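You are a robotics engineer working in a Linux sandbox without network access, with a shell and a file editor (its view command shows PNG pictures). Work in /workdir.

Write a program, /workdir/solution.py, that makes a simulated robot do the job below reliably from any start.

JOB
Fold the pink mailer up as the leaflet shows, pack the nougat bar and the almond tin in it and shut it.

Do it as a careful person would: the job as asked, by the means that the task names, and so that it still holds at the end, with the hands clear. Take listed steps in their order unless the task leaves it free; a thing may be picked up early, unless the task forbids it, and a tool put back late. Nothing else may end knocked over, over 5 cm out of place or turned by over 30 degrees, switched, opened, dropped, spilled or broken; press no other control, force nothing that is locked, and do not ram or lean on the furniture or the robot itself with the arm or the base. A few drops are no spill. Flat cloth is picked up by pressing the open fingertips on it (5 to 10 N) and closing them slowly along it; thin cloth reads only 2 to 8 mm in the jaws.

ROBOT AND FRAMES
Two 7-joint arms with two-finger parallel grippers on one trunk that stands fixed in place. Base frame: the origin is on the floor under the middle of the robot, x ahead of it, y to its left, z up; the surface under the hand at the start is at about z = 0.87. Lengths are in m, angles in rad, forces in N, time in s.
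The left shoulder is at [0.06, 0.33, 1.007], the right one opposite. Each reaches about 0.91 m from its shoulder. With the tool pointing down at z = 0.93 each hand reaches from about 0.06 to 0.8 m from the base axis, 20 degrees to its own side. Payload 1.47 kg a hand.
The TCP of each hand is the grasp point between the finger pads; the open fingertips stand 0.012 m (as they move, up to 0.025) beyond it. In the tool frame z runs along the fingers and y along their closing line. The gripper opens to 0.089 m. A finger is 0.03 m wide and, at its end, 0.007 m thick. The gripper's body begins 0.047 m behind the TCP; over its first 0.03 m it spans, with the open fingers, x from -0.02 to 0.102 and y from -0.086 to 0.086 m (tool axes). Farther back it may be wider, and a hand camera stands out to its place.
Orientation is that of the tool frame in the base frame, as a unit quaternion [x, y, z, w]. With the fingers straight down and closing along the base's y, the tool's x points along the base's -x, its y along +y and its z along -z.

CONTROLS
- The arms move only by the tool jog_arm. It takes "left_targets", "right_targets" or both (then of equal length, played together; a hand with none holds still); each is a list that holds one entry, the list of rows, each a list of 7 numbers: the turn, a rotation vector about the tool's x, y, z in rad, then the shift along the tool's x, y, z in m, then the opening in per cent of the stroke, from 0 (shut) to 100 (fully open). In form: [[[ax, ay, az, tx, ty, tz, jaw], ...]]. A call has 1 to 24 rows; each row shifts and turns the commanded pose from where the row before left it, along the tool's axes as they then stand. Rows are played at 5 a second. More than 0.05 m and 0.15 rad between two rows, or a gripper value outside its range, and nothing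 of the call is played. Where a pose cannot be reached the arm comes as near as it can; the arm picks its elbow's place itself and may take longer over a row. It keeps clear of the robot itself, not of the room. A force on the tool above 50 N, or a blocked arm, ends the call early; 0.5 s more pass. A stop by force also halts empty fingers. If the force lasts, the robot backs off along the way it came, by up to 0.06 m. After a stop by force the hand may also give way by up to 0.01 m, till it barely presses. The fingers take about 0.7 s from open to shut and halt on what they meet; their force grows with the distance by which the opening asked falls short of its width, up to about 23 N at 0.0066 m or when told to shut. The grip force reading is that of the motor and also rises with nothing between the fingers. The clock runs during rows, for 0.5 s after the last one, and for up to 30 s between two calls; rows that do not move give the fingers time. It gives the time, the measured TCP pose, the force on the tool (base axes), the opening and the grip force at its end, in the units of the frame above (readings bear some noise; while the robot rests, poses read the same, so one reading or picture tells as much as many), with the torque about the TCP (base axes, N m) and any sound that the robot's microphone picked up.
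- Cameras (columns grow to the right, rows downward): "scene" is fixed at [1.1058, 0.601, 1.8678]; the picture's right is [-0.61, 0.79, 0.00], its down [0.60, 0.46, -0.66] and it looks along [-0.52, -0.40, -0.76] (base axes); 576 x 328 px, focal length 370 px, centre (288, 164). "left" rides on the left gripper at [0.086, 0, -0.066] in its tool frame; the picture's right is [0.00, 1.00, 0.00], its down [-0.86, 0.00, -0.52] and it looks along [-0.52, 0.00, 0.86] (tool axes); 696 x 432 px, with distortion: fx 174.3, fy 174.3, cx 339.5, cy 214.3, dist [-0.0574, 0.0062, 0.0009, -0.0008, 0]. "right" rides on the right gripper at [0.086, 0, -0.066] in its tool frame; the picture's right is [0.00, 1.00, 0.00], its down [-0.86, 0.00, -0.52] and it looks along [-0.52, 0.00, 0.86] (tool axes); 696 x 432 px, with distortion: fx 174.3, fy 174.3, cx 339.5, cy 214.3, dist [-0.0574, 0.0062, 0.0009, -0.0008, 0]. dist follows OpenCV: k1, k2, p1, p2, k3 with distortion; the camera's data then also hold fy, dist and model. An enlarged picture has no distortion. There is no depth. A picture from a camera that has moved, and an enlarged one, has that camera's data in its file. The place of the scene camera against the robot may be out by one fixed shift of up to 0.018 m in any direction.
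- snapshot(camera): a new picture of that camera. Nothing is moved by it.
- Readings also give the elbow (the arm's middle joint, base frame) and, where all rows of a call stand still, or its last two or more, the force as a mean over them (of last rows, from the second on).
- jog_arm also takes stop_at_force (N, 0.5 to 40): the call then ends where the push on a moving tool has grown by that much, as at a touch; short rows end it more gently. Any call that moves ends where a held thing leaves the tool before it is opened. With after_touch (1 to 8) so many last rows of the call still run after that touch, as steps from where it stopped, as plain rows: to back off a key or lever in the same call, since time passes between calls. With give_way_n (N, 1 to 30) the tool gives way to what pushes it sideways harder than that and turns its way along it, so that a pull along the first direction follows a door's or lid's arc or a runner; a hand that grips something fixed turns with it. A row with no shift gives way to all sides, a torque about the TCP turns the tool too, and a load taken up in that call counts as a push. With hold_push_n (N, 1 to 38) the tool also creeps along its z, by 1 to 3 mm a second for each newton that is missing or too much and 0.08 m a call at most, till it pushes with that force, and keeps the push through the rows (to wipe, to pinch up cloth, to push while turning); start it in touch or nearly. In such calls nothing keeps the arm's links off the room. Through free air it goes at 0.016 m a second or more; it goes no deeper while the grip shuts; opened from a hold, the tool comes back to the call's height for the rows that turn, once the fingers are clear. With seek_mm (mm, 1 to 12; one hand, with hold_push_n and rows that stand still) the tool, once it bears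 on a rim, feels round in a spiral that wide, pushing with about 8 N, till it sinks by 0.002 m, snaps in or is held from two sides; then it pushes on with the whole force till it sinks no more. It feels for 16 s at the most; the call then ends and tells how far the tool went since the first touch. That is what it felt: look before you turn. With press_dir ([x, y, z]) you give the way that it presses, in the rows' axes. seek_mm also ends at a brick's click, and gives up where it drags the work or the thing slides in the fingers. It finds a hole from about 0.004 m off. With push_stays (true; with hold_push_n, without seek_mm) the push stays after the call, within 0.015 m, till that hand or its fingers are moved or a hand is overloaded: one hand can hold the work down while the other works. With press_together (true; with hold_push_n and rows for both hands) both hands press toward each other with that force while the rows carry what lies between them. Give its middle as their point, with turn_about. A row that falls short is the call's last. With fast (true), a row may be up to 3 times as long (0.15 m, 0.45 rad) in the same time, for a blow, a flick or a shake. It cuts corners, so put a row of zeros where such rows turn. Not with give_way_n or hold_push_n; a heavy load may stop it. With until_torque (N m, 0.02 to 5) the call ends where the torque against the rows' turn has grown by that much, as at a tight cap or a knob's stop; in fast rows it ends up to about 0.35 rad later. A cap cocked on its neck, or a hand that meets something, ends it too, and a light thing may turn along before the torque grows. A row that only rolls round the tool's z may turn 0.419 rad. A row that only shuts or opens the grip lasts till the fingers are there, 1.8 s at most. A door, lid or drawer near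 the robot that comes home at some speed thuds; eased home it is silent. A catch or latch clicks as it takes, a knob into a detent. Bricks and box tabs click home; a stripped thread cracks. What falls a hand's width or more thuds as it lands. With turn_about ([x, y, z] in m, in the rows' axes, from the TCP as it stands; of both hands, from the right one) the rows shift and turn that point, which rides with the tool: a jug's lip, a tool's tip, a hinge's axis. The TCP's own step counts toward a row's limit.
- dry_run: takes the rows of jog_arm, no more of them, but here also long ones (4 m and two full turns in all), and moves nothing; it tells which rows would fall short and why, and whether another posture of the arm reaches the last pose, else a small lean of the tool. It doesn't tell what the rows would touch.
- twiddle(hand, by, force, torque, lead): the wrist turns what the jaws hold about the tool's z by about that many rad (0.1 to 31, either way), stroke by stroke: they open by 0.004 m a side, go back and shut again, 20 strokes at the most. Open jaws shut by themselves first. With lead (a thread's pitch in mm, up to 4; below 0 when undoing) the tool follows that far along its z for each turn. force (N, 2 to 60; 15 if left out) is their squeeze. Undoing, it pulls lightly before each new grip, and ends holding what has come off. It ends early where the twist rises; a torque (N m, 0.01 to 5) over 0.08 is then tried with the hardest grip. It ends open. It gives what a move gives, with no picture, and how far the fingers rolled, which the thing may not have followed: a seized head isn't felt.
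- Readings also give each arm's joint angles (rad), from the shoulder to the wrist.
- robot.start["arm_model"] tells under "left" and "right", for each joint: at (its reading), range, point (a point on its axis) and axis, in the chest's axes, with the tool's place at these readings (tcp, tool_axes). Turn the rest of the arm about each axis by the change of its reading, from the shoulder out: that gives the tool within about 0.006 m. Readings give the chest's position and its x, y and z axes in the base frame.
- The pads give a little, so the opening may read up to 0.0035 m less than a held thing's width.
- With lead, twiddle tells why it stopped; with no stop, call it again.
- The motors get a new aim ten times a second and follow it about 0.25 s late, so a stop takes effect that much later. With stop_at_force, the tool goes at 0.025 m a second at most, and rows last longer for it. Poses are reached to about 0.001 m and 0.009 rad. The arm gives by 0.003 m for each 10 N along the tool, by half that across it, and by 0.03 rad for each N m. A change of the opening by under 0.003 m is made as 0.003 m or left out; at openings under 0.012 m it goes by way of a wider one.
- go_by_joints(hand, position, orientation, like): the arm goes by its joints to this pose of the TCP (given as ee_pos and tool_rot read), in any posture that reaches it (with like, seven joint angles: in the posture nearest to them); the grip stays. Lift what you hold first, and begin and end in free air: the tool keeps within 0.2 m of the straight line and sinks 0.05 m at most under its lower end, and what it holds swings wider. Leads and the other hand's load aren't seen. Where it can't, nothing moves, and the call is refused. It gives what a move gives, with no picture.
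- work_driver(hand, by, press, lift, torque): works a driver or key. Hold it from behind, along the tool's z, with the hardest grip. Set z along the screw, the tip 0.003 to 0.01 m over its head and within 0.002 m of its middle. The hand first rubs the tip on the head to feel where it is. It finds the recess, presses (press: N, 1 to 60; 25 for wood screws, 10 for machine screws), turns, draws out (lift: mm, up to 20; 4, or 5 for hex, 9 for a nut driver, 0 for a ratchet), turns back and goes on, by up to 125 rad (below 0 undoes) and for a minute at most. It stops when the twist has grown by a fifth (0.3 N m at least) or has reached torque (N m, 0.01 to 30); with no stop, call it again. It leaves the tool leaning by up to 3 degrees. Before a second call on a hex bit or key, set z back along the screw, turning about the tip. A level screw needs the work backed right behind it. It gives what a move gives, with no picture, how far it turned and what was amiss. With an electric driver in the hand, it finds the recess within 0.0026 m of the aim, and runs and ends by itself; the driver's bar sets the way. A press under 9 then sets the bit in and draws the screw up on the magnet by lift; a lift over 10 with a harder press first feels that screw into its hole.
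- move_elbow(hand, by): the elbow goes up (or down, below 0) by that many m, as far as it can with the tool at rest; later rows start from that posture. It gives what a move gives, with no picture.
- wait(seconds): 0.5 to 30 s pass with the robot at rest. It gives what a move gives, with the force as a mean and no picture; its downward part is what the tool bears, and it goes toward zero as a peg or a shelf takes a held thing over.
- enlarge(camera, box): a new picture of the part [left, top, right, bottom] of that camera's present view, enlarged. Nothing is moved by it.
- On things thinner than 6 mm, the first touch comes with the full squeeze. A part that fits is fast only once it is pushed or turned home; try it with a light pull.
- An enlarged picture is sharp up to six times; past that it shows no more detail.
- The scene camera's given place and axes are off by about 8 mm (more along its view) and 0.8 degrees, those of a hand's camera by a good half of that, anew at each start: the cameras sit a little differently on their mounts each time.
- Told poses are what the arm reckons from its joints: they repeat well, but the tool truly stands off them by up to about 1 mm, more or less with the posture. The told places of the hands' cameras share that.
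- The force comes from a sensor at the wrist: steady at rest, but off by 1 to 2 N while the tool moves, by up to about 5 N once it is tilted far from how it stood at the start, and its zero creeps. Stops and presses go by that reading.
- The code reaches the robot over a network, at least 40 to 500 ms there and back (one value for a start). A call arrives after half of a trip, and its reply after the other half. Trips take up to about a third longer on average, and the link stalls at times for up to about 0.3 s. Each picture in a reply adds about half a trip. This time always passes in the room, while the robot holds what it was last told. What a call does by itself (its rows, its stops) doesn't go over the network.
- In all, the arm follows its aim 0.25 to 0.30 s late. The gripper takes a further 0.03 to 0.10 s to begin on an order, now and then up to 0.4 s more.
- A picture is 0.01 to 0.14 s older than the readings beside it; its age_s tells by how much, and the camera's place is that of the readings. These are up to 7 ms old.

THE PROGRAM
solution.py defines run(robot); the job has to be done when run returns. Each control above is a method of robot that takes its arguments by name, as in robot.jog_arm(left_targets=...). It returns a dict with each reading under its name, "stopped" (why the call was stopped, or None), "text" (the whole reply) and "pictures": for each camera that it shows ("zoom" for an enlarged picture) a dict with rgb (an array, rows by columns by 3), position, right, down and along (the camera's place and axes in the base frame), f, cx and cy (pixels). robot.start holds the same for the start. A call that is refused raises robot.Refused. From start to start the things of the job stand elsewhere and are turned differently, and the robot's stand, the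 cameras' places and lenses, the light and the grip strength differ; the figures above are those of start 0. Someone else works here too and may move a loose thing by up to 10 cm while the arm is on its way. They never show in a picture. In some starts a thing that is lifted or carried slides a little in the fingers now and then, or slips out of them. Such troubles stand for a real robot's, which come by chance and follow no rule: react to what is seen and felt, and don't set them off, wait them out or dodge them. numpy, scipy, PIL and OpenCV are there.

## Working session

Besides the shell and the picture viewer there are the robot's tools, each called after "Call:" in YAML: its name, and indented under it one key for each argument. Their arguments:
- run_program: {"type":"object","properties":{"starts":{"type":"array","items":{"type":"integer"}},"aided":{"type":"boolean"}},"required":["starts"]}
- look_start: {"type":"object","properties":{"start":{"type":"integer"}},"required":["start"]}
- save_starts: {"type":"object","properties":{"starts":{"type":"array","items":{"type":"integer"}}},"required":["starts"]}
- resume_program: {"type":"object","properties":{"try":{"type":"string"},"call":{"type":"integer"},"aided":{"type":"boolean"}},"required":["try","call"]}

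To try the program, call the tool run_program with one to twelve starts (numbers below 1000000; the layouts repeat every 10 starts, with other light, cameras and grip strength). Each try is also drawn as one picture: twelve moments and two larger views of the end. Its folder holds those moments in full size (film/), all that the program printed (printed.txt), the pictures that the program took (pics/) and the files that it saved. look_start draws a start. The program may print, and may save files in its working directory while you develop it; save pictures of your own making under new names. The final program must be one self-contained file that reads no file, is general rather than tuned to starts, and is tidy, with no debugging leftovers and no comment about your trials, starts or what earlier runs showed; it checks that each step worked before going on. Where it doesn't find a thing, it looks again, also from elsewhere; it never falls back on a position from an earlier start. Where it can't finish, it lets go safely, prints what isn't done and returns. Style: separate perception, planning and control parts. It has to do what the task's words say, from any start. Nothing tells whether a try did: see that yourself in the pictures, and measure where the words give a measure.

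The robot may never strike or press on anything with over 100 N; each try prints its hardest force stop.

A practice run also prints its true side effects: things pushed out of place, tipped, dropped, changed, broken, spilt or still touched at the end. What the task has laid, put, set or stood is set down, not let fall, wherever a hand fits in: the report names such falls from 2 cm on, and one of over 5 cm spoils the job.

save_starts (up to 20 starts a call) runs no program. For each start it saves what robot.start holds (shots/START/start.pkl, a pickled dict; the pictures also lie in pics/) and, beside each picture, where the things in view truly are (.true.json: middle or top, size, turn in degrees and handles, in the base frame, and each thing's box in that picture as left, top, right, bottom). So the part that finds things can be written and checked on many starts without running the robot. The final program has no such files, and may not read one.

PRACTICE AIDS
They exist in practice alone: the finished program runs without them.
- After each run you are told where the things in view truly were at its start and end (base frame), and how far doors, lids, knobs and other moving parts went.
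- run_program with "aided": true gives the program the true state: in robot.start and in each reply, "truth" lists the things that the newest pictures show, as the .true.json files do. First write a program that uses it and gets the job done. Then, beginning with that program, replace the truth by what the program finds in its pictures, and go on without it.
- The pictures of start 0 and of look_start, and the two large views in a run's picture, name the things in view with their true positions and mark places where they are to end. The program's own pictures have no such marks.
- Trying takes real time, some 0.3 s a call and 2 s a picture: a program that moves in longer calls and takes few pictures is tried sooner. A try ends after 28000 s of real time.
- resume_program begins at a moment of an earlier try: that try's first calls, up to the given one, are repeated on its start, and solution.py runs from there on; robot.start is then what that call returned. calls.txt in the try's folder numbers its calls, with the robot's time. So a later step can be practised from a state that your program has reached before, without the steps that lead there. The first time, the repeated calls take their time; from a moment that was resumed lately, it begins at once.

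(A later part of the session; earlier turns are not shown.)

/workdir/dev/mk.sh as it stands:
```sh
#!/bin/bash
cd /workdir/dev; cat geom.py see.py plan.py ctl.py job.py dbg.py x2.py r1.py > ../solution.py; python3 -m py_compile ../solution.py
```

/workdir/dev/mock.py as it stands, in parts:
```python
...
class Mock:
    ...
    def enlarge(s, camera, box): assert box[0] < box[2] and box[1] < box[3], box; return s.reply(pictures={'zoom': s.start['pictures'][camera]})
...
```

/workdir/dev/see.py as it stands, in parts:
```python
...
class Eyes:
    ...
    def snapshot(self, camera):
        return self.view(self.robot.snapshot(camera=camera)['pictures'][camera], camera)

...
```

```bash
cd /workdir/dev && cat plan.py
```

```text
# ----------------------------------------------------------------------------------------
# Planning: where the fingers go. A waypoint is (TCP, attitude, opening); those planned
# here are in the blank's frame and in millimetres.
# ----------------------------------------------------------------------------------------

ALONG, LIDWARD = np.array([1.0, 0.0, 0.0]), np.array([0.0, 1.0, 0.0])
WALLS = {'front': -1.0, 'back': 1.0}
CREASE_S = 6.0
TIP_CORNERS = np.array([(x * width, y * thick, -back) for x in (-1, 1) for y in (-1, 1)
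                        for width, thick, back in ((16.0, 6.5, 0.0), (8.0, 13.5, 8.0))])


def stance(point, attitude, opening, finger=None):
    """The waypoint that has the middle between the fingertips at `point`; with `finger`, a
    direction, the tip of the pad on that side instead."""
    offset = np.array([0.0, 0.0, tip_length(opening)])
    if finger is not None:
        offset[1] = np.sign(attitude[:, 1] @ finger) * opening / 2.0
    return np.asarray(point, float) - attitude @ offset, attitude, opening


def against(point, normal, attitude):
    """The shut fingertips just touching a surface, their middle over `point`."""
    return stance(point - (TIP_CORNERS @ attitude.T @ normal).min() * normal, attitude, 0.0)


def touching(point, normal, attitude):
    """The shut fingertips just touching a surface, their foremost corner at `point`."""
    corners = TIP_CORNERS @ attitude.T
    depth = corners @ normal
    foremost = np.average(corners, 0, np.exp((depth.min() - depth) / 1.5))
    return stance(point - foremost + (foremost @ normal - depth.min()) * normal, attitude, 0.0)


def moved(waypoint, offset):
    return waypoint[0] + offset, *waypoint[1:]


def on_panel(name, angles, flat_point):
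    """Where a point of the flat blank lies once its panel is folded."""
    rot, shift = fold(angles)[name]
    return rot @ np.asarray(flat_point, float) + shift


def behind(name, angles, flat_point, attitude, gap=0.0):
    """The shut fingertips `gap` off a point of a panel's outer face."""
    normal = -fold(angles)[name][0][:, 2]
    return against(on_panel(name, angles, [*flat_point, -gap]), normal, attitude)


def pushed_to(name, angles, tcp, attitude):
    """The angle to which shut fingertips at this pose have pushed a panel from behind."""
    panel = PANELS[name]
    rot, shift = fold(angles)[panel.parent]
    corners = (stance(np.zeros(3), attitude, 0.0)[0] * -1.0 + tcp + TIP_CORNERS @ attitude.T - shift) @ rot - panel.pivot
    out, up = corners @ panel.out, corners[:, 2]
    return np.degrees(np.max(np.arctan2(up, out) + np.arcsin(CARD / 2.0 / np.hypot(out, up))))


def steps(first, last, size):
    """Values from `first` (left out) to `last`, no more than `size` apart."""
    return np.linspace(first, last, int(np.ceil(abs(last - first) / size)) + 1)[1:]


def look_up(table, key):
    """The row of a table at `key`, interpolated."""
    return [np.interp(key, list(table), column) for column in zip(*table.values())]


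def between(first, last, turn_by, part):
    return Pose(*(first.origin + (last.origin - first.origin) * part), first.yaw + turn_by * part)


# --- sliding the flat blank under a fingertip of each hand

BLANK_MIDDLE, DRAG_RADIUS = 45.0 * LIDWARD, 125.0
DRAG_LINES = ((np.zeros(3), 0.0), (BLANK_MIDDLE, 90.0))
SHIFT_FOLLOWS, TURN_FOLLOWS = 0.85, 0.62
MAX_SHIFT, MAX_TURN, MAX_SKEW = 0.17, 95.0, 55.0


def reaching(hand, places):
    """A tool attitude (base frame) that reaches all these places on the table."""
    offsets = np.array(places) - SHOULDER[hand]
    bearing = np.degrees(np.arctan2(offsets[:, 1].mean(), offsets[:, 0].mean()))
    lean = np.clip((np.linalg.norm(offsets[:, :2], axis=1).max() - 0.65) * 170.0, 0.0, 22.0)
    return tool_attitude(bearing, lean, bearing + 180.0)


def plan_stroke(blank, goal):
    """Each hand's track (base frame) for one stroke toward `goal`. The blank is first brought to the goal's
    place, where it has room, and turned there. It follows the fingers only in part, so they stand on two
    opposite arms of its cross, where they meet no slit as they creep; and they stay nearly abreast."""
    far = np.linalg.norm(goal.point(BLANK_MIDDLE) - blank.point(BLANK_MIDDLE)) > 0.06
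    wanted = 0.0 if far else np.clip(np.degrees(wrap(goal.yaw - blank.yaw)) / TURN_FOLLOWS, -MAX_TURN, MAX_TURN)
    for turn_by in wanted * np.linspace(1.0, 0.0, 11):
        lead = np.degrees(blank.yaw) + turn_by * TURN_FOLLOWS / 2.0
        skew, pivot = min((((lead + line) % 180.0 - 90.0, pivot) for pivot, line in DRAG_LINES), key=lambda entry: abs(entry[0]))
        if abs(skew) + abs(turn_by) / 2.0 <= MAX_SKEW:
            break
    turned = Pose(*blank.origin, blank.yaw + np.radians(turn_by * TURN_FOLLOWS))
    middle = blank.point(pivot + CARD * UP)
    shift = (goal.point(BLANK_MIDDLE + CARD * UP) - turned.axes @ (BLANK_MIDDLE - pivot) * MM - middle) / SHIFT_FOLLOWS
    shift *= min(1.0, MAX_SHIFT / max(np.linalg.norm(shift), MM))
    middle = middle - shift * (1.0 - SHIFT_FOLLOWS) / 2.0
    parts = np.linspace(0.0, 1.0, 2 + int(abs(turn_by) / 5.0))
    return {hand: [middle + shift * part + DRAG_RADIUS * MM * heading(side + skew + turn_by * (part - 0.5)) for part in parts]
            for hand, side in (('left', 90.0), ('right', -90.0))}


def drag_stance(place, attitude, height):
    """The waypoint (base frame) with the shut fingertips `height` over a place."""
    tcp, _, opening = against(place / MM + height * UP, UP, attitude)
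    return tcp * MM, attitude, opening


def viewpoint(hand, target, roll):
    """The waypoint (base frame) from which a hand's camera, rolled by so much, looks down on `target`."""
    bearing = np.degrees(bearing_of(hand, target))
    attitude = tool_attitude(bearing + roll, 18.0, bearing + 180.0)
    return target - attitude @ [0.03, 0.0, 0.33], attitude, None


# --- the long walls: each is pried off the table by the free edge of its last panel

WORK_X = -32.0
FREE_EDGE = {'front': ('front', -LID_Y), 'back': ('tuck', TUCK_TIP)}


def floor_stance(wall):
    """Holding the floor down, out of the way of this wall."""
    away = -90.0 * WALLS[wall]
    return against(np.array([WORK_X, -15.0 * WALLS[wall], CARD]), UP, tool_attitude(away, 20.0, away))


def lid_stance():
    """Holding the flat lid down while the tuck flap is pried up."""
    return against(np.array([WORK_X, 160.0, CARD]), UP, tool_attitude(-120.0, 25.0, -65.0))


def from_wall(wall, lean):
    return tool_attitude(180.0, lean, 90.0 * WALLS[wall])


def pry_stance(wall, angle, gap=0.0):
    """The face of one pad on the free edge, whose panel is raised by `angle`."""
    name, edge = FREE_EDGE[wall]
    point = on_panel(name, {name: angle}, [WORK_X, edge + gap * WALLS[wall], 0.0])
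    return stance(point, from_wall(wall, 5.0), 50.0, WALLS[wall] * LIDWARD)


def scoop_stance(wall, angle, overlap):
    """One pad as a ramp under the free edge, `overlap` in from it."""
    point = on_panel(wall, {wall: angle}, [WORK_X, FREE_EDGE[wall][1] - overlap * WALLS[wall], 0.0])
    point[2] = max(point[2], 6.0)
    return stance(point, from_wall(wall, 38.0), 44.0, WALLS[wall] * LIDWARD)


def wall_stance(wall, angle, radius, lean=48.0, gap=0.0):
    """The shut fingertips behind a long wall, `radius` from its crease."""
    return behind(wall, {wall: angle}, (WORK_X, WALLS[wall] * (HALF_Y + radius)), from_wall(wall, lean), gap)


# --- the front wall as a handle

HANDLE_X = 52.0


def handle_stance(side, opening):
    """Astride the upright front wall, at the end that leaves this side of the box free."""
    return stance([-SIDES[side] * HANDLE_X, -HALF_Y, 32.0], tool_attitude(90.0 + 90.0 * SIDES[side]), opening)


def carried(held, position, attitude):
    """Where the box is when the hand that holds it at `held` has come to this pose (base frame)."""
    yaw = twist_of(attitude) - twist_of(held[1])
    return Pose(*(position - turn(UP, yaw) @ held[0] * MM)[:2], TABLE_Z, yaw)


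def tilted(waypoint, side, angle):
    """A waypoint that rides with the blank as this side is raised about the far side's edge."""
    pivot, rot = -SIDES[side] * SIDE_TIP * ALONG, turn(-SIDES[side] * LIDWARD, np.radians(angle))
    return pivot + rot @ (waypoint[0] - pivot), rot @ waypoint[1], waypoint[2]


# --- ears and side walls


def from_side(side, lean, azimuth=0.0, twist=0.0):
    """A tool that comes from this side of the box, its camera to the front; `azimuth` swings its
    top toward the lid, and `twist` its camera toward the box."""
    toward = azimuth if side == 'right' else 180.0 - azimuth
    return tool_attitude(-90.0 - twist * SIDES[side], lean, toward)


EAR_PUSH = {'front': {0.0: (90.0, 39.0, 30.0, 24.0, 12.0, 0.0)},
            'back': {35.0: (90.0, 42.0, 17.0, 48.0, 15.0, 25.0), 105.0: (84.0, 39.0, 24.0, 24.0, -12.0, 5.0)}}


def ear_stance(side, wall, angle, gap=0.0):
    """The shut fingertips behind an ear. The back ear is reached under the lid's wing, and pushed low
    down: a higher push tips the back wall, and the ear's corner digs into the side piece."""
    name = f'{side} {wall} ear'
    upright, radius, height, *tool = look_up(EAR_PUSH[wall], angle)
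    point = SIDES[side] * (EAR_X + radius - gap / 5.0), WALLS[wall] * (HALF_Y + height)
    return behind(name, {wall: upright, name: angle}, point, from_side(side, *tool), gap)


def chain_stance(side, angle):
    """The shut fingertips under the whole side piece, which is raised by `angle`."""
    name = side + ' outer'
    attitude = from_side(side, np.interp(angle, (30.0, 90.0), (45.0, 33.0)), 0.0, np.interp(angle, (30.0, 90.0), (45.0, 5.0)))
    return behind(name, {name: angle}, (SIDES[side] * (HALF_X + np.interp(angle, (20.0, 60.0), (118.0, 112.0))), -15.0), attitude)


def roll_stance(side, x, z, lean, opening):
    """Astride the side wall, with the tip of the inner pad at (x, z)."""
    return stance([SIDES[side] * x, 0.0, z], from_side(side, lean), opening, -SIDES[side] * ALONG)


ROLL_X, RIM = 84.85, 65.5
ROLL_OVER = ((98.0, 114.0, 32.0, 20.0), (82.0, 116.0, 29.0, 38.0), (65.0, 111.0, 26.0, 54.0), (50.0, 100.0, 22.0, 64.0),
             (39.0, 85.0, 18.0, 64.0), (34.0, 68.0, 15.0, 61.0))
ROLL_AGAIN = ((105.0, 84.0, 38.0, 66.0), (80.0, 78.0, 36.0, 66.0), (58.0, 78.0, 28.0, 66.0), (34.0, 68.0, 15.0, 61.0))
ROLL_IN = ((37.0, 51.0, 12.0, 56.0), (46.5, 37.5, 8.0, 45.0), (58.5, 30.0, 3.0, 32.0), (68.0, 28.5, -2.0, 22.5))


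def nudge_stance(side, lean_of_lid):
    """Behind a lid wing, as if the lid stood on an upright back wall and leant back by so much."""
    return behind(side + ' wing', {'back': 90.0, 'lid': -lean_of_lid}, (SIDES[side] * 116.0, 185.0), from_side(side, 50.0, 5.0, 50.0))


def astride_roll(side, height, opening, lean=0.0):
    return stance([SIDES[side] * ROLL_X, 0.0, height], from_side(side, lean), opening)


def roll_top_stance(side):
    return stance([SIDES[side] * (ROLL_X - 1.0), 0.0, RIM], from_side(side, 0.0), 0.0)


# --- the lid's wings

TRAY = {'front': 90.0, 'back': 89.0,
        **{f'{side} {part}': 90.0 for side in SIDES for part in ('outer', 'top', 'inner', 'front ear', 'back ear')}}
WING_PUSH = {0.0: (0.0, 24.0), 35.0: (20.0, 24.0), 72.0: (17.0, 24.0), 100.0: (5.0, 30.0), 135.0: (-3.0, 30.0), 160.0: (-16.0, 28.0)}
WING_TOOL = {30.0: (58.0, 38.0, 40.0), 80.0: (48.0, 15.0, 40.0), 125.0: (33.0, -10.0, 5.0)}
LID_YIELDS_TO = -21.0


def wing_stance(side, lid, angle, height, gap=0.0):
    """A corner of the shut fingertips behind a wing, `height` above the lid's hinge."""
    name = side + ' wing'
    angles = {**TRAY, 'lid': lid, name: angle}
    point = on_panel(name, angles, [SIDES[side] * (WING_X + 30.0), LID_Y + height, -gap])
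    return touching(point, -fold(angles)[name][0][:, 2], from_side(side, *look_up(WING_TOOL, angle)))


def wing_path(side, lid, wing):
    """A flat wing is pushed low down, where it has little lever on the lid; the lid and the box give way even so.
    Once the wing stands out from the lid, the push moves up, away from the wing's slanted edge."""
    flat = wing < 30.0
    path = []
    for angle in steps(-10.0, max(WING_PUSH), 9.0):
        give, height = look_up(WING_PUSH, angle if flat else max(angle, 100.0))
        path.append(wing_stance(side, (max(lid, LID_YIELDS_TO) if flat else lid) + give, angle, height))
    return path


# --- packing: the bar goes along the front wall, the tin behind it

GRIP_HEIGHT = 5.0
BAR_Y = -29.0
SET_PLACE = {BAR: (-3.0, 180.0), TIN: (22.0, -90.0)}
WAY_IN = {BAR: (-200.0, -40.0, 0.0), TIN: (160.0, -90.0, 0.0)}


def grip_frame(item, spot):
    """The frame in which a hand takes an item: across the bar, its camera away from the robot."""
    bearing = bearing_of(item.hand, spot.origin)
    return Pose(*spot.origin, bearing + wrap(2.0 * (spot.yaw - bearing)) / 2.0 if item is BAR else 0.0)


def grip_stance(opening, height=0.0):
    """Astride an item, in the frame of the spot where it lies."""
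    return stance([0.0, 0.0, GRIP_HEIGHT + height], tool_attitude(0.0), opening)


def holding_stance(item, height):
    return *grip_stance(item.width, height)[:2], None


def drawing_stance(inner_y, height=0.0):
    """One pad just outside the front wall, the other inside the box at `inner_y`."""
    outer_y = -HALF_Y - 4.0
    return stance([0.0, (inner_y + outer_y) / 2.0, CARD + 8.0 + height], tool_attitude(180.0), inner_y - outer_y)


# --- the tuck flap and the lid

LID_X = -28.0
LID_LENGTH = TUCK_Y - LID_Y
PIN_LEAN = 14.0


def pin_stance():
    """Both open fingertips on the outer edge of the right side wall, clear of the lid."""
    attitude = tool_attitude(0.0, PIN_LEAN, 0.0)
    return stance(np.array([HALF_X + CARD / 2.0, 0.0, RIM]) + 11.5 * attitude[:, 0], attitude, 60.0)


def from_front(lean):
    return tool_attitude(180.0, lean, -90.0)


def tuck_stance(lid, tuck, opening, depth=28.0):
    """Astride the tuck flap, with the fingertips `depth` in from its free edge."""
    point = on_panel('tuck', {**TRAY, 'lid': lid, 'tuck': tuck}, [LID_X, TUCK_TIP - depth, CARD / 2.0])
    return stance(point, from_front(TRAY['back'] - 90.0 + lid + tuck), opening)


def lifting_stance(lid, tuck):
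    """The shut fingertips under the tuck flap's left corner."""
    angles = {**TRAY, 'lid': lid, 'tuck': tuck}
    point = on_panel('tuck', angles, [-55.0, TUCK_TIP - 18.0, CARD])
    return against(point, fold(angles)['tuck'][0][:, 2], from_side('left', 58.0))


def lid_point(lid, inset):
    return on_panel('lid', {**TRAY, 'lid': lid}, [LID_X, TUCK_Y - inset, 0.0])


def closing_stance(lid, lean, opening, inset=36.0):
    """The back finger on the lid, `inset` from the tuck flap's crease."""
    return stance(lid_point(lid, inset), from_front(lean), opening, LIDWARD)


def tucking_stance(lid, tuck):
    """The back finger on the lid and the front one holding the tuck flap bent in."""
    chord = lid_point(lid, 36.0) - on_panel('tuck', {**TRAY, 'lid': lid, 'tuck': tuck}, [LID_X, TUCK_Y + 35.0, 0.0])
    return closing_stance(lid, np.degrees(np.arctan2(chord[2], chord[1])), np.linalg.norm(chord))


def swinging_stance(lid):
    """The shut fingertips behind the lid, near the tuck flap's crease."""
    return behind('lid', {**TRAY, 'lid': lid}, (LID_X, TUCK_Y - 22.0), from_front(np.interp(lid, (-30.0, 20.0), (-22.0, -42.0))))


def straddling_stance(lid):
    """The back finger on the lid and the front one well over the tuck flap."""
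    return closing_stance(lid, np.interp(lid, (10.0, 45.0), (-46.0, -18.0)), 86.0, np.interp(lid, (0.0, 45.0), (28.0, 36.0)))


TUCKING = ((45.0, 66.0), (46.0, 78.0), (47.0, 90.0), (49.0, 103.0), (52.0, 116.0))
ENTERING = ((56.0, 117.0), (60.0, 116.0), (64.0, 115.0), (67.0, 113.0))
RELEASING = ((71.0, 21.0, 43.0), (74.0, 10.0, 52.0), (77.0, 0.0, 64.0))


def front_viewpoint():
    """From here the camera sees whether the tuck flap is outside the front wall."""
    return np.array([-20.0, -105.0, 175.0]), tool_attitude(-90.0), None
```

```bash
cd /workdir/runs && ls 051_start22/pics | head -40; head -30 047_start22/log.txt; echo; head -50 047_start22/full.txt | cut -c1-200; ls 047_start22/pics | head -40
```

```text
000_left.json
000_left.png
000_right.json
000_right.png
000_scene.json
000_scene.png
010_left.json
010_left.png
011_right.json
011_right.png
012_zoom.json
012_zoom.png
014_zoom.json
014_zoom.png
015_right.json
015_right.png
018_zoom.json
018_zoom.png
030_zoom.json
030_zoom.png
031_zoom.json
031_zoom.png
032_right.json
032_right.png
033_zoom.json
033_zoom.png
034_zoom.json
034_zoom.png
035_right.json
035_right.png
036_right.json
036_right.png
039_zoom.json
039_zoom.png
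050_zoom.json
050_zoom.png
051_zoom.json
051_zoom.png
052_right.json
052_right.png
#9 survey [ 580. -100.] -48
#11 L1 lr moved=[ 0.5 -3.8],-1 err=[-1.8 -3.4],0.0 cov=0.82 
== #11 14s move the bar aside
  TROUBLE #17 the nougat bar is not between the fingers
#22 L2 lr moved=[-0.2 -0.4],-0 err=[-1.9 -3.8],0.0 cov=0.80 
  NOT DONE #23 
  TROUBLE #27 the nougat bar is not where it was seen
#32 L3 lr moved=[-0.1  0.3],-0 err=[-2.1 -3.4],0.0 cov=0.81 
  NOT DONE #33 
  TROUBLE #37 the nougat bar is not where it was seen
#42 L4 lr moved=[ 0.1 -0.1],-0 err=[-1.9 -3.5],0.0 cov=0.81 
  NOT DONE #43 
#57 L5 lr moved=[0.1 0.3],-0 err=[-1.8 -3.3],0.0 cov=0.83 
== #58 100s slide the blank within reach
#67 L6 lr moved=[  14.4 -139.7],2 err=[-2.1 -2.4],-0.0 cov=0.95 
#77 L7 lr moved=[-14.  -18.5],-36 err=[-0.1 -2.3],-0.1 cov=0.96 
#86 survey [ 460. -170.] -139
#88 L8 lr moved=[-29.1  -3.3],-52 err=[ 3.2 -2.1],0.3 cov=0.95 
#97 L9 lr moved=[-12.2  -5.4],-26 err=[ 4.  -0.4],-0.2 cov=0.94 
#106 L10 lr moved=[-23.7  -1.7],-16 err=[3.2 0. ],-0.2 cov=0.95 
#113 L11 lr moved=[-11.   -4.1],-2 err=[3.6 0.2],-0.2 cov=0.93 
#115 L12 lr moved=[-0.1 -0.2],0 err=[3.5 0. ],-0.2 cov=0.94 
== #115 200s measure the blank
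#130 L13 lr moved=[-3.4 -0.9],0 err=[ 0.1 -0.9],-0.1 cov=0.97 
== #130 229s raise the front wall
#134 L14 l moved=[-1.1 -0.6],-0 err=[ 0.2 -1.2],-0.2 cov=0.94 
#142 L15 l moved=[-3.   5.5],0 err=[ 0.4 -0.3],0.0 cov=0.92 front=15/17
  !! #143 hover:2<scoop:2 the left forearm leant on something, up to 9 N
  !! #147 step_away:1<raise_front_wall:10 stopped in row 3 (right hand): the force on the tool passed its limit at 50 N (the readings are from after the stop); the commanded pose is now the measured one
  TROUBLE #147 stopped in row 3 (right hand): the force on the tool passed its limit at 50 N (the readings are from after the stop); the commanded pose is now the measured one

#1 1s get_ready:6  r tip=[ 319.2 -634.9  265.7] F=[0 0 0] op=0.0 el=130 q=-48,-12,-1,98,-0,94,130 off=[ 581.3 -102. ],-49  
#2 5s get_ready:7 go_by_joints r tip=[ 442.  -379.7  268.5] F=[0 0 0] op=0.0 el=126 q=-7,-42,-2,132,3,60,-10 off=[ 581.2 -102. ],-49  
#3 6s get_ready:8  r tip=[ 442.5 -380.5  268.7] F=[0 0 0] op=0.0 el=126 q=-7,-42,-2,132,3,60,-10 off=[ 581.2 -102. ],-49  
#4 7s get_ready:6  l tip=[363.2 145.  345.2] F=[0 0 0] op=0.0 el=130 q=65,-16,-25,86,-7,109,-141 off=[ 581.2 -102. ],-49  
#5 12s get_ready:7 go_by_joints l tip=[391.8 139.9 349.1] F=[1 0 0] op=0.0 el=128 q=44,-33,-0,111,-21,80,43 off=[ 581.2 -102. ],-49  
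#6 12s get_ready:8  l tip=[392.7 140.2 348.7] F=[0 0 0] op=0.0 el=128 q=44,-34,-0,112,-21,79,43 off=[ 581.2 -102. ],-49  
#7 14s withdraw:1<get_ready:9  l tip=[392.9 139.7 298.6] F=[0 0 0] op=0.0 el=127 q=43,-37,-0,122,-21,72,45 r tip=[ 442.5 -380.4  268.7] F=[0 0 0] op=0.0 el=126 q=-7,-42,-2,132,3,60,-10 off=[ 581.2 -10
#8 14s survey:2 snapshot off=[ 581.2 -102. ],-49  
#9 14s survey:2 snapshot off=[ 581.2 -102. ],-49  
#9 survey [ 580. -100.] -48
#10 14s look:6 enlarge  
#11 14s look:6 enlarge  
#11 L1 lr moved=[ 0.5 -3.8],-1 err=[-1.8 -3.4],0.0 cov=0.82 
== #11 14s move the bar aside
#12 14s find:5<pick:1 snapshot off=[1.8 3.4],-0  
#13 24s pick:4<park_bar:2  r tip=[ 197.4 -112.5  105.3] F=[0 0 0] op=61.9 el=127 q=5,17,-5,91,2,73,-85 off=[1.7 3.4],-0  
#14 24s pick:8<park_bar:2 enlarge off=[1.7 3.4],-0  
#15 26s pick:14<park_bar:2  r tip=[ 199.7 -110.4   39.6] F=[0 0 0] op=61.9 el=126 q=4,20,-5,98,2,63,-86 off=[1.7 3.4],-0  
#16 28s pick:15<park_bar:2  r tip=[ 199.3 -110.5    5.4] F=[0 0 0] op=61.9 el=126 q=4,21,-4,101,2,58,-86 off=[1.7 3.4],-0  
#17 30s pick:16<park_bar:2  r tip=[ 200.  -110.6    4.9] F=[0 0 0] op=31.9 el=126 q=4,21,-4,100,2,58,-86 off=[1.7 3.4],-0  
   load False 31.9 [-84.8 -12.5  20.5]
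  TROUBLE #17 the nougat bar is not between the fingers
   load False 31.9 [-84.8 -12.5  20.5]
#18 31s let_go:10  r tip=[ 199.9 -110.6    6.9] F=[0 0 0] op=50.0 el=126 q=4,21,-4,100,2,58,-86 off=[1.7 3.4],-0  
#19 34s let_go:11  r tip=[ 199.6 -110.9   77.5] F=[0 0 0] op=50.0 el=127 q=4,18,-4,94,1,68,-85 off=[1.7 3.4],-0  
#20 38s withdraw:1<let_go:12  r tip=[ 121.5 -283.6  270.4] F=[0 0 0] op=50.0 el=126 q=-7,-42,-2,132,3,60,-10 off=[1.8 3.4],-0  
#21 38s look:6 enlarge off=[1.8 3.4],-0  
#22 38s look:6 enlarge off=[1.8 3.4],-0  
#22 L2 lr moved=[-0.2 -0.4],-0 err=[-1.9 -3.8],0.0 cov=0.80 
#23 38s find:5<bar_parked:1 snapshot off=[1.9 3.8],-0  
  NOT DONE #23 
#24 38s find:5<pick:1 snapshot off=[1.9 3.8],-0  
#25 46s pick:4<park_bar:2  r tip=[ 245.6 -181.9  104.5] F=[0 0 0] op=61.9 el=128 q=-17,14,10,95,-2,71,88 off=[1.9 3.8],0  
#26 46s pick:8<park_bar:2 enlarge off=[1.9 3.8],0  
#27 46s pick:8<park_bar:2 snapshot off=[1.9 3.8],0  
  TROUBLE #27 the nougat bar is not where it was seen
#28 49s let_go:10  r tip=[ 245.5 -181.8  109.4] F=[0 0 0] op=80.0 el=128 q=-17,14,10,95,-2,71,88 off=[1.9 3.8],0  
#29 51s let_go:11  r tip=[ 245.7 -181.8  180. ] F=[0 0 0] op=80.0 el=128 q=-16,14,9,84,-2,83,88 off=[1.9 3.8],-0  
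#30 56s withdraw:1<let_go:12  r tip=[ 119.7 -285.9  276.4] F=[0 0 0] op=80.0 el=126 q=-7,-42,-2,132,3,60,-10 off=[1.9 3.8],-0  
#31 56s look:6 enlarge off=[1.9 3.8],-0  
#32 56s look:6 enlarge off=[1.9 3.8],-0  
#32 L3 lr moved=[-0.1  0.3],-0 err=[-2.1 -3.4],0.0 cov=0.81 
#33 56s find:5<bar_parked:1 snapshot off=[2.1 3.4],-0  
  NOT DONE #33 
#34 56s find:5<pick:1 snapshot off=[2.1 3.4],-0  
#35 63s pick:4<park_bar:2  r tip=[ 245.1 -182.1  104.9] F=[0 0 0] op=61.9 el=128 q=-17,14,10,95,-3,71,89 off=[2.  3.5],0  
#36 63s pick:8<park_bar:2 enlarge off=[2.  3.5],0  
#37 63s pick:8<park_bar:2 snapshot off=[2.  3.5],0  
  TROUBLE #37 the nougat bar is not where it was seen
#38 66s let_go:10  r tip=[ 244.9 -182.1  110. ] F=[0 0 0] op=80.0 el=128 q=-17,14,10,95,-3,71,89 off=[2.  3.5],0  ls: cannot access '047_start22/pics': No such file or directory
```

```bash
cd /workdir/runs && ls -d */ | tr '\n' ' '; echo; for d in */; do n=$(ls $d/pics 2>/dev/null | wc -l); [ $n -gt 0 ] && echo -n "$d:$n "; done; echo; ls 047_start22 | head -20; df -h /workdir | tail -1; cat /workdir/dev/lk.py; sed -n 1,60p 051_start22/full.txt | cut -c1-170
```

```text
001_start0/ 003_start0/ 004_start0/ 005_start0/ 006_start0/ 007_start7/ 008_start7/ 009_start7/ 010_start7/ 011_start5/ 012_start5/ 013_start5/ 014_start5/ 015_start5/ 016_start5/ 017_start5/ 018_start5/ 019_start5/ 020_start5/ 021_start5/ 022_start5/ 023_start5/ 024_start5/ 025_start5/ 026_start5/ 027_start5/ 028_start5/ 029_start5/ 030_start5/ 031_start5/ 032_start5/ 033_start5/ 034_start5/ 035_start5/ 036_start0/ 036_start2/ 036_start7/ 037_start7/ 038_start7/ 039_start2/ 040_start0/ 040_start1/ 040_start3/ 040_start4/ 040_start6/ 040_start8/ 041_start10/ 041_start11/ 041_start12/ 041_start13/ 041_start14/ 041_start15/ 041_start16/ 041_start17/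 041_start18/ 041_start19/ 042_start12/ 043_start11/ 043_start12/ 043_start15/ 043_start17/ 043_start19/ 044_start12/ 045_start17/ 046_start17/ 047_start20/ 047_start21/ 047_start22/ 047_start23/ 047_start24/ 047_start26/ 047_start27/ 047_start28/ 048_start23/ 049_start23/ 050_start23/ 051_start22/ 051_start23/ 
001_start0/:7 003_start0/:1 019_start5/:2 021_start5/:1 022_start5/:1 023_start5/:1 048_start23/:8 049_start23/:30 050_start23/:22 051_start22/:116 051_start23/:124 
calls.txt
film.png
full.txt
log.txt
look01.pkl
look02.pkl
look03.pkl
look04.pkl
look05.pkl
look06.pkl
look07.pkl
look08.pkl
look09.pkl
look10.pkl
look11.pkl
look12.pkl
look13.pkl
look14.pkl
look15.pkl
look16.pkl
/dev/vda        252G  2.2G   79G   3% /
import pickle, glob, sys, time
src = ''.join(open(f'/workdir/dev/{f}.py').read() for f in ('geom','see','plan','ctl','job'))
exec(src)
np.set_printoptions(precision=1, suppress=True, linewidth=200)
def abbr(n): return n if ' ' not in n else ''.join(w[0] for w in n.split()).upper()
def load(path):
    d = pickle.load(open(path if path.startswith('/') else '/workdir/runs/' + path, 'rb'))
    vs = []
    for v in d['views']:
        V = View(dict(v['picture'], rgb=cv2.imdecode(v['picture']['rgb'], 1)), v['camera'], v['tool'], v['balls']); V.correct(d['errors'][v['camera']]); vs.append(V)
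    d['views'] = vs
    return d
def draw(views, shapes, out='/tmp/a.png', h=420):
    ims = []
    for v in views:
        im = np.ascontiguousarray(v.picture['rgb'][:, :, ::-1])
        for s, c in zip(shapes, ((0, 255, 0), (255, 200, 0), (0, 255, 255))):
            for p in Outline(v, s).pixels: cv2.circle(im, tuple(int(round(x)) for x in p), 1, c, -1)
        ims.append(cv2.resize(im, (int(im.shape[1] * h / im.shape[0]), h)))
    cv2.imwrite(out, np.hstack(ims))
def shutlooks():
    for f in sorted(glob.glob('/workdir/runs/04[3-9]*/look*.pkl') + glob.glob('/workdir/runs/05*/look*.pkl')):
        d = pickle.load(open(f, 'rb'))
        if d['tag'] == 'look' and d['outcomes'] and d['outcomes'][0].get('lid') == 91.0: yield f
#1 1s get_ready:6  r tip=[ 319.2 -634.9  265.7] F=[0 0 0] op=0.0 el=130 q=-48,-12,-1,98,-0,94,130 off=[ 581.3 -102. ],-49  
#2 5s get_ready:7 go_by_joints r tip=[ 442.  -379.7  268.5] F=[0 0 0] op=0.0 el=126 q=-7,-42,-2,132,3,60,-10 off=[ 581.2 -102. ],-49  
#3 6s get_ready:8  r tip=[ 442.5 -380.5  268.7] F=[0 0 0] op=0.0 el=126 q=-7,-42,-2,132,3,60,-10 off=[ 581.2 -102. ],-49  
#4 7s get_ready:6  l tip=[363.2 145.  345. ] F=[0 0 0] op=0.0 el=130 q=65,-16,-25,86,-7,109,-141 off=[ 581.2 -102. ],-49  
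#5 12s get_ready:7 go_by_joints l tip=[392.2 139.7 348.9] F=[1 0 0] op=0.0 el=128 q=44,-33,-0,111,-20,80,43 off=[ 581.2 -102. ],-49  
#6 12s get_ready:8  l tip=[391.9 140.  349.1] F=[0 0 0] op=0.0 el=128 q=44,-34,-0,112,-21,79,43 off=[ 581.2 -102. ],-49  
#7 14s withdraw:1<get_ready:9  l tip=[392.4 140.2 298.4] F=[0 0 0] op=0.0 el=127 q=43,-37,-1,123,-21,72,45 r tip=[ 442.3 -380.2  268.8] F=[0 0 0] op=0.0 el=126 q=-7,-42,-
#8 14s survey:2 snapshot off=[ 581.2 -102. ],-49  
#9 14s survey:2 snapshot off=[ 581.2 -102. ],-49  
#9 survey [ 580. -100.] -48
#10 14s look:6 enlarge  
#11 14s look:6 enlarge  
#11 L1 lr moved=[ 0.1 -4.4],-1 err=[-2.1 -3.9],0.0 cov=0.79 
== #11 14s move the bar aside
#12 14s find:5<pick:1 snapshot off=[2.1 3.9],-0  
#13 23s pick:4<park_bar:2  r tip=[ 197.1 -112.   105.3] F=[0 0 0] op=61.9 el=127 q=5,17,-5,91,1,72,-85 off=[2.1 4. ],-0  
#14 23s pick:8<park_bar:2 enlarge off=[2.1 4. ],-0  
#15 25s pick:14<park_bar:2  r tip=[ 198.8 -110.9   40.2] F=[0 0 0] op=61.9 el=127 q=4,19,-5,98,2,63,-86 off=[2.1 4. ],-0  
#16 27s pick:15<park_bar:2  r tip=[ 198.9 -111.5    4.8] F=[0 0 0] op=61.9 el=126 q=4,21,-4,101,2,58,-86 off=[2.1 4. ],-0  
#17 29s pick:16<park_bar:2  r tip=[ 199.  -111.7    5.2] F=[ 0  0 -1] op=34.9 el=126 q=4,21,-4,101,2,58,-86 off=[2.1 4. ],-0  
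   load True 34.9 [-63.7  -1.5  18.7]
#18 33s carry_item:1<park_bar:3  r tip=[ 372.4 -236.9   25.3] F=[0 0 0] op=34.4 el=123 q=-3,33,-23,82,13,68,-8 off=[2.1 3.9],-0  
   load True 34.4 [-62.3   1.   29.2]
#19 34s set_down:3<park_bar:4  r tip=[ 372.1 -236.2    3.1] F=[0 0 2] op=34.4 el=122 q=-3,34,-23,84,14,65,-8 off=[2.1 3.9],-0  
#20 36s set_down:7<park_bar:4  r tip=[ 371.9 -236.4    5.9] F=[0 0 0] op=44.3 el=122 q=-3,34,-23,84,14,65,-8 off=[2.1 3.9],-0  
#21 38s set_down:9<park_bar:4  r tip=[ 372.6 -236.9   79.8] F=[0 0 0] op=44.3 el=123 q=-4,32,-23,75,12,76,-7 off=[2.1 3.9],-0  
#22 41s withdraw:1<park_bar:5  r tip=[ 122.9 -282.8  270.6] F=[0 0 0] op=44.3 el=126 q=7,-43,-11,132,-7,61,-2 off=[2.1 3.9],-0  
#23 41s look:6 enlarge off=[2.1 3.9],-0  
#24 41s look:6 enlarge off=[2.1 3.9],-0  
#24 L2 lr moved=[0.3 0.1],-0 err=[-1.8 -3.8],0.0 cov=0.79 
#25 41s find:5<bar_parked:1 snapshot off=[1.8 3.8],-0  
  NOT DONE #25 
#26 41s look:6 enlarge off=[1.8 3.8],-0  
#27 41s look:6 enlarge off=[1.8 3.8],-0  
#27 L3 lr moved=[-0.   0.1],-0 err=[-1.8 -3.8],0.0 cov=0.80 
#28 41s find:5<bar_parked:1 snapshot off=[1.8 3.8],-0  
  NOT DONE #28 
#29 41s find:5<pick:1 snapshot off=[1.8 3.8],-0  
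#30 48s pick:4<park_bar:2  r tip=[ 311.6 -266.7  103.8] F=[0 0 0] op=61.9 el=127 q=2,16,-25,94,7,72,-5 off=[1.8 3.8],-0  
#31 48s pick:8<park_bar:2 enlarge off=[1.8 3.8],-0  
#32 50s pick:14<park_bar:2  r tip=[ 315.8 -268.1   40.3] F=[0 0 0] op=61.9 el=127 q=1,19,-24,100,9,63,-6 off=[1.8 3.8],-0  
#33 52s pick:15<park_bar:2  r tip=[ 315.2 -268.1    5.3] F=[0 0 0] op=61.9 el=126 q=1,21,-24,104,10,57,-6 off=[1.8 3.8],-0  
#34 54s pick:16<park_bar:2  r tip=[ 314.8 -268.1    5. ] F=[0 0 0] op=34.4 el=126 q=1,21,-24,103,10,58,-6 off=[1.8 3.8],-0  
   load True 34.4 [ 3.2  0.3 18.6]
#35 56s carry_item:1<park_bar:3  r tip=[ 371.1 -238.5   24.5] F=[ 0  0 -1] op=34.4 el=123 q=-3,33,-22,83,13,68,-7 off=[1.8 3.8],-0  
   load True 34.4 [ 3.2  0.9 18.1]
#36 57s set_down:3<park_bar:4  r tip=[ 371.7 -237.9    3.2] F=[0 0 2] op=34.4 el=122 q=-3,34,-22,84,13,65,-8 off=[1.8 3.8],-0  
#37 59s set_down:7<park_bar:4  r tip=[ 371.9 -237.8    5.2] F=[0 0 0] op=44.1 el=122 q=-3,34,-22,84,13,65,-8 off=[1.8 3.8],-0  
#38 61s set_down:9<park_bar:4  r tip=[ 371.7 -237.5   80.7] F=[0 0 0] op=44.1 el=123 q=-4,31,-22,76,12,76,-6 off=[1.8 3.8],-0  
#39 64s withdraw:1<park_bar:5  r tip=[ 121.3 -283.5  269.7] F=[0 0 0] op=44.1 el=126 q=7,-43,-11,132,-7,61,-1 off=[1.8 3.8],-0  
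#40 64s look:6 enlarge off=[1.8 3.8],-0  
#41 64s look:6 enlarge off=[1.8 3.8],-0  
#41 L4 lr moved=[-0.2 -0. ],-0 err=[-2.  -3.8],-0.0 cov=0.81 
#42 64s find:5<bar_parked:1 snapshot off=[2.  3.8],0  
== #42 64s slide the blank within reach
#43 69s stroke:7<to_wall_station:9  l tip=[-126.9   13.5   94.5] F=[0 0 0] op=0.0 el=128 q=45,15,-10,94,3,70,-11 r tip=[121.4  12.5  92.5] F=[0 0 0] op=0.0 el=123 q=15,31
#44 72s stroke:8<to_wall_station:9  l tip=[-127.2   13.9   14.8] F=[0 0 0] op=0.0 el=127 q=47,19,-12,103,4,58,-12 r tip=[121.8  12.7  14.9] F=[0 0 0] op=0.0 el=123 q=15,3
#45 73s stroke:9<to_wall_station:9  l tip=[-126.1   14.1    2.8] F=[-3 -1 10] op=0.0 el=126 q=47,20,-12,104,5,57,-12 r tip=[122.2  13.    2.5] F=[-1 -3  8] op=0.0 el=122 
#46 77s stroke:10<to_wall_station:9  l tip=[ -96.2 -149.9    2.7] F=[-2  4 11] op=0.0 el=126 q=58,23,-6,99,2,58,7 r tip=[ 149.9 -151.1    2.4] F=[0 3 8] op=0.0 el=129 q=7
#47 80s withdraw:1<stroke:11  l tip=[-305.6   18.7  299.1] F=[1 0 0] op=0.0 el=127 q=53,-37,-6,122,-27,75,50 r tip=[ 121.3 -282.3  268.9] F=[0 0 0] op=0.0 el=126 q=3,-43,
```

```bash
cd /workdir/dev && cat geom.py
```

```text
import re
from collections import namedtuple
from contextlib import suppress

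import cv2
import numpy as np
from scipy.spatial.transform import Rotation

MM = 0.001
UP = np.array([0.0, 0.0, 1.0])
TABLE_Z = 0.87


def unit(v):
    v = np.asarray(v, float)
    return v / np.linalg.norm(v)


def turn(axis, angle):
    """Rotation matrix for `angle` rad about the unit vector `axis`."""
    x, y, z = axis
    k = np.array([[0.0, -z, y], [z, 0.0, -x], [-y, x, 0.0]])
    return np.eye(3) + np.sin(angle) * k + (1.0 - np.cos(angle)) * k @ k


def rotvec(matrix):
    return Rotation.from_matrix(matrix).as_rotvec()


def from_rotvec(w):
    angle = np.linalg.norm(w)
    return np.eye(3) if angle < 1e-12 else turn(np.asarray(w) / angle, angle)


def wrap(angle):
    return (angle + np.pi) % (2.0 * np.pi) - np.pi


def heading(degrees):
    a = np.radians(degrees)
    return np.array([np.cos(a), np.sin(a), 0.0])


def tool_attitude(camera, lean=0.0, toward=0.0):
    """A tool that points down with its camera at heading `camera`, its top then leant
    by `lean` toward the heading `toward` (all in degrees)."""
    x = heading(camera)
    upright = np.column_stack([x, np.cross(-UP, x), -UP])
    return turn(heading(toward + 90.0), np.radians(lean)) @ upright


class Pose:
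    """A frame lying on the table: origin and yaw."""

    def __init__(self, x, y, z, yaw):
        self.origin = np.array([x, y, z], float)
        self.yaw = float(wrap(yaw))
        self.axes = turn(UP, self.yaw)

    def point(self, millimetres):
        return self.origin + np.asarray(millimetres, float) @ self.axes.T * MM

    def local(self, point):
        return (np.asarray(point) - self.origin) @ self.axes / MM

    def is_near(self, other, millimetres, degrees):
        return np.linalg.norm(self.local(other.origin)) < millimetres and abs(wrap(other.yaw - self.yaw)) < np.radians(degrees)


# ----------------------------------------------------------------------------------------
# The mailer. Millimetres in the blank's own frame: the origin is under the middle of the
# floor panel, y points toward the lid and x along the long walls.
# ----------------------------------------------------------------------------------------

CARD = 2.7
HALF_X, HALF_Y, WALL = 88.4, 56.5, 62.7
EAR_X, EAR_TIP = 85.0, 137.5
TOP_X, INNER_X, SIDE_TIP = 151.2, 158.3, 219.0
LID_Y, TUCK_Y, TUCK_TIP = 119.2, 228.9, 287.0
WING_X, WING_TIP = 77.2, 131.0
SIDES = {'right': 1, 'left': -1}


class Panel:
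    """A flat piece that hangs on `parent` by a crease through `pivot`; `out` points from
    the crease into the piece while the blank is flat."""

    def __init__(self, parent, pivot, out, outline):
        self.parent = parent
        self.pivot = np.array([*pivot, CARD / 2.0])
        self.out = np.array([*out, 0.0])
        self.axis = np.cross(self.out, UP)
        self.outline = np.array(outline, float)


def cut_blank():
    def both(half):
        return half + [(-x, y) for x, y in reversed(half)]

    notch = [(11.0 * np.cos(a), -LID_Y + 11.0 * np.sin(a)) for a in np.linspace(0, np.pi / 2, 4)[:3]]
    corner = [(52.5 + 20.0 * np.cos(a), 267.0 + 20.0 * np.sin(a)) for a in np.linspace(0, np.pi / 2, 5)]
    panels = {
        'floor': Panel(None, (0, 0), (0, 1), both([(HALF_X, -HALF_Y), (HALF_X, HALF_Y)])),
        'front': Panel('floor', (0, -HALF_Y), (0, -1), both([(EAR_X, -HALF_Y), (EAR_X, -LID_Y)] + notch)),
        'back': Panel('floor', (0, HALF_Y), (0, 1), both([(EAR_X, HALF_Y), (EAR_X, LID_Y)])),
        'lid': Panel('back', (0, LID_Y), (0, 1), both([(WING_X, LID_Y), (WING_X, TUCK_Y)])),
        'tuck': Panel('lid', (0, TUCK_Y), (0, 1), both([(72.5, TUCK_Y)] + corner)),
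    }
    ear = [(EAR_X, 59.5), (134.0, 59.5), (EAR_TIP, 63.0), (EAR_TIP, 101.0), (112.0, 116.0), (EAR_X, 117.5)]
    wing = [(WING_X, 121.5), (90.0, 124.5), (105.0, 133.0), (119.0, 149.0), (WING_TIP, 168.0),
            (WING_TIP, 203.0), (WING_X, 222.0)]
    inner = [(INNER_X, 54.5), (SIDE_TIP, 51.7), (SIDE_TIP, 41.0), (222.0, 40.0), (222.0, 20.0), (SIDE_TIP, 19.0)]
    inner += [(x, -y) for x, y in reversed(inner)]
    for side, s in SIDES.items():
        def strip(x0, y0, x1, y1):
            return [(s * x0, -y0), (s * x1, -y1), (s * x1, y1), (s * x0, y0)]

        panels[side + ' outer'] = Panel('floor', (s * HALF_X, 0), (s, 0), strip(HALF_X, 58.3, TOP_X, 58.3))
        panels[side + ' top'] = Panel(side + ' outer', (s * TOP_X, 0), (s, 0), strip(TOP_X, 54.5, INNER_X, 54.5))
        panels[side + ' inner'] = Panel(side + ' top', (s * INNER_X, 0), (s, 0), [(s * x, y) for x, y in inner])
        panels[side + ' wing'] = Panel('lid', (s * WING_X, 0), (s, 0), [(s * x, y) for x, y in wing])
        for wall, e in (('front', -1), ('back', 1)):
            panels[f'{side} {wall} ear'] = Panel(wall, (s * EAR_X, 0), (s, 0), [(s * x, e * y) for x, y in ear])
    return panels


PANELS = cut_blank()


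def fold(angles):
    """For each panel the (rotation, shift) that takes it from the flat blank to its place
    at these crease angles (degrees; creases not named are flat)."""
    placed = {'floor': (np.eye(3), np.zeros(3))}
    for name, panel in PANELS.items():
        if panel.parent:
            rot, shift = placed[panel.parent]
            own = turn(panel.axis, np.radians(angles.get(name, 0.0)))
            placed[name] = (rot @ own, rot @ (panel.pivot - own @ panel.pivot) + shift)
    return placed


Item = namedtuple('Item', 'name length width height hand')
BAR = Item('nougat bar', 115.0, 36.0, 19.0, 'right')
TIN = Item('almond tin', 55.0, 55.0, 20.0, 'left')


# ----------------------------------------------------------------------------------------
# The robot's shape
# ----------------------------------------------------------------------------------------

HANDS = ('left', 'right')
STROKE = 88.9
ELBOW_IN = {'left': 0.3, 'right': 0.0}
SHOULDER = {'left': np.array([0.06, 0.33, 1.007]), 'right': np.array([0.06, -0.33, 1.007])}


def bearing_of(hand, point):
    """The heading (rad) from a hand's shoulder to a point."""
    x, y, _ = point - SHOULDER[hand]
    return np.arctan2(y, x)


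def tip_length(opening):
    """How far the fingertips stand beyond the TCP at this opening (both in mm)."""
    return np.sqrt(55.0 ** 2 - (opening / 2.0 - 9.0) ** 2) - 29.8


class ArmModel:
    """Kinematics of one arm, from the robot's own description of its joints."""

    def __init__(self, start, hand):
        model = start['arm_model'][hand]
        chest, axes = np.array(start['chest position']), np.array(start['chest axes']).T
        self.elbow_in = ELBOW_IN[hand]
        self.zero = np.array(model['at'])
        self.limits = np.array(model['range'])
        self.points = np.array(model['point']) @ axes.T + chest
        self.axes = np.array([unit(a) for a in np.array(model['axis']) @ axes.T])
        self.tcp = axes @ np.array(model['tcp']) + chest
        self.attitude = Rotation.from_matrix(axes @ np.array(model['tool_axes']).T).as_matrix()

    def forward(self, joints):
        """TCP, tool attitude, and a point and the direction of each joint's axis."""
        rot, shift, points, axes = np.eye(3), np.zeros(3), [], []
        for point, axis, angle in zip(self.points, self.axes, joints - self.zero):
            points.append(rot @ point + shift)
            axes.append(rot @ axis)
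            own = turn(axis, angle)
            rot, shift = rot @ own, rot @ (point - own @ point) + shift
        return rot @ self.tcp + shift, rot @ self.attitude, np.array(points), np.array(axes)

    def inverse(self, position, attitude, joints, easy=None):
        """Joints near `joints` for this pose, drawn toward `easy`; None if out of reach."""
        joints = np.array(joints, float)
        for step in range(60):
            tcp, rot, points, axes = self.forward(joints)
            error = np.r_[position - tcp, 0.3 * rotvec(attitude @ rot.T)]
            settling = easy is None or step >= 20
            if settling and np.linalg.norm(error) < 3e-4:
                return joints
            jacobian = np.vstack([np.cross(axes, tcp - points).T, 0.3 * axes.T])
            solver = jacobian.T @ np.linalg.inv(jacobian @ jacobian.T + 1e-4 * np.eye(6))
            change = solver @ error
            if not settling:
                change += (np.eye(7) - solver @ jacobian) @ (0.3 * (easy - joints))
            change *= min(1.0, 0.4 / max(np.abs(change).max(), 1e-9))
            joints = np.clip(joints + change, self.limits[:, 0] + 0.05, self.limits[:, 1] - 0.05)
        return None

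    def posture(self, position, attitude):
        """The plain posture for a pose, or None: the elbow up and, on the leaflet's side, a little inward."""
        offset = position - self.points[0]
        bearing = np.arctan2(offset[1], offset[0])
        sense = np.sign(self.axes[0][2])
        roll = sense * wrap(bearing - twist_of(attitude))
        easy = np.array([sense * bearing + self.elbow_in, 0.2, -self.elbow_in, 1.5, 0.0, 1.4, np.clip(roll, -2.8, 2.8)])
        return self.inverse(position, attitude, easy, easy)


def swing_of(attitude):
    """The rotation vector that leans a tool pointing down into this attitude."""
    axis = np.cross(-UP, attitude[:, 2])
    size = np.linalg.norm(axis)
    return axis if size < 1e-9 else axis / size * np.arctan2(size, -attitude[2, 2])


def twist_of(attitude):
    """The heading (rad) of the tool's camera once the lean is taken out."""
    x = from_rotvec(swing_of(attitude)).T @ attitude[:, 0]
    return np.arctan2(x[1], x[0])
```

```bash
cd /workdir/dev && sed -n 24,30p ../runs/047_start22/calls.txt | cut -c1-250 && cat > r1.py <<'EOF'
RESUME, CALL, STOP_AFTER = '047_start22', 25, None
def run(robot):
    out = {}
    out['snap'] = robot.snapshot(camera='right')
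    out['zoom'] = robot.enlarge(camera='right', box=[200, 100, 500, 400])
    out['start'] = robot.start
    pickle.dump(out, open('probe.pkl', 'wb'))
EOF
./mk.sh
```

```text
24 40.6 s snapshot
25 45.8 s jog_arm
26 45.9 s enlarge
27 46.7 s snapshot
28 49.0 s jog_arm
29 51.1 s jog_arm
30 55.7 s jog_arm
```

Call:
resume_program:
  try: "047_start22"
  call: 25
  aided: true

```text
start 22: the program ran to its end; ended at 46 s after 2 calls; force stops 0; side effects: none; picture: runs/052_start22/film.png
truly, at the start (base frame, m): pink mailer middle [0.581, -0.102, 0.871], turned -49.0 degrees; nougat bar middle [0.625, -0.327, 0.879], turned -94.0 degrees; pink mailer inside top [0.584, -0.099, 0.873], turned -49.0 degrees; almond tin middle [0.66, 0.272, 0.88], turned 107.0 degrees; pink mailer left inner wall middle [0.458, 0.042, 0.871], turned to -0.0 degrees (shut 90.0, open 0.0); pink mailer left wall top middle [0.48, 0.016, 0.871], turned to -0.0 degrees (shut 90.0, open 0.0); pink mailer left outer wall middle [0.503, -0.011, 0.871], turned to 0.0 degrees (shut 90.0, open 0.0); mailer leaflet middle [0.483, 0.416, 1.003], turned 91.0 degrees; pink mailer left front ear middle [0.444, -0.075, 0.871], turned to 0.0 degrees (shut 90.0, open 0.0); pink mailer left back ear middle [0.575, 0.038, 0.871], turned to 0.0 degrees (shut 90.0, open 0.0); pink mailer left lid wing middle [0.648, 0.088, 0.871], turned to 0.0 degrees (shut 90.0, open 0.0)
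truly, at the end (base frame, m): pink mailer middle [0.581, -0.102, 0.871], turned -49.0 degrees; nougat bar middle [0.604, -0.41, 0.879], turned -95.0 degrees; pink mailer inside top [0.584, -0.099, 0.873], turned -49.0 degrees; almond tin middle [0.66, 0.272, 0.88], turned 107.0 degrees; pink mailer right front ear middle [0.587, -0.242, 0.871], turned to 0.0 degrees (shut 90.0, open 0.0); pink mailer right inner wall middle [0.705, -0.245, 0.871], turned to -0.0 degrees (shut 90.0, open 0.0); pink mailer right wall top middle [0.682, -0.219, 0.871], turned to -0.0 degrees (shut 90.0, open 0.0); pink mailer right outer wall middle [0.66, -0.193, 0.871], turned to 0.0 degrees (shut 90.0, open 0.0); pink mailer front wall middle [0.515, -0.159, 0.871], turned to -0.0 degrees (shut 90.0, open 0.0); pink mailer right back ear middle [0.719, -0.129, 0.871], turned to -0.0 degrees (shut 90.0, open 0.0); pink mailer left inner wall middle [0.458, 0.042, 0.871], turned to -0.0 degrees (shut 90.0, open 0.0); pink mailer left wall top middle [0.48, 0.016, 0.871], turned to -0.0 degrees (shut 90.0, open 0.0); pink mailer left outer wall middle [0.503, -0.011, 0.871], turned to 0.0 degrees (shut 90.0, open 0.0); mailer leaflet middle [0.483, 0.416, 1.003], turned 91.0 degrees; pink mailer left back ear middle [0.575, 0.038, 0.871], turned to 0.0 degrees (shut 90.0, open 0.0); pink mailer back wall middle [0.648, -0.044, 0.871], turned to -0.0 degrees (shut 90.0, open 0.0)
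truly, parts that move: pink mailer left inner wall turns from 90 (shut) to 0 (open) degrees: -0 at the start, -0 to -0 on the way, -0 at the end; pink mailer left wall top turns from 90 (shut) to 0 (open) degrees: -0 at the start, -0 to -0 on the way, -0 at the end; pink mailer left outer wall turns from 90 (shut) to 0 (open) degrees: 0 at the start, 0 to 0 on the way, 0 at the end; pink mailer left front ear turns from 90 (shut) to 0 (open) degrees: 0 at the start, 0 to 0 on the way, 0 at the end; pink mailer left back ear turns from 90 (shut) to 0 (open) degrees: 0 at the start, 0 to 0 on the way, 0 at the end; pink mailer left lid wing turns from 90 (shut) to 0 (open) degrees: 0 at the start, 0 to 0 on the way, 0 at the end; pink mailer right front ear turns from 90 (shut) to 0 (open) degrees: 0 at the start, 0 to 0 on the way, 0 at the end; pink mailer front wall turns from 90 (shut) to 0 (open) degrees: -0 at the start, -0 to -0 on the way, -0 at the end
```

```bash
cd /workdir/dev && ls ../runs/052_start22 ../runs/052_start22/pics && python3 -c "
import cv2,glob,numpy as np
fs=sorted(glob.glob('../runs/052_start22/pics/*.png')); print(fs)
ims=[cv2.imread(f) for f in fs[-2:]]
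cv2.imwrite('/tmp/a.png',np.hstack([cv2.resize(i,(int(i.shape[1]*432/i.shape[0]),432)) for i in ims]))"
```

```text
../runs/052_start22:
calls.txt
film
film.png
pics
printed.txt
probe.pkl
solution.py

../runs/052_start22/pics:
034_right.json
034_right.png
035_zoom.json
035_zoom.png
['../runs/052_start22/pics/034_right.png', '../runs/052_start22/pics/035_zoom.png']
```

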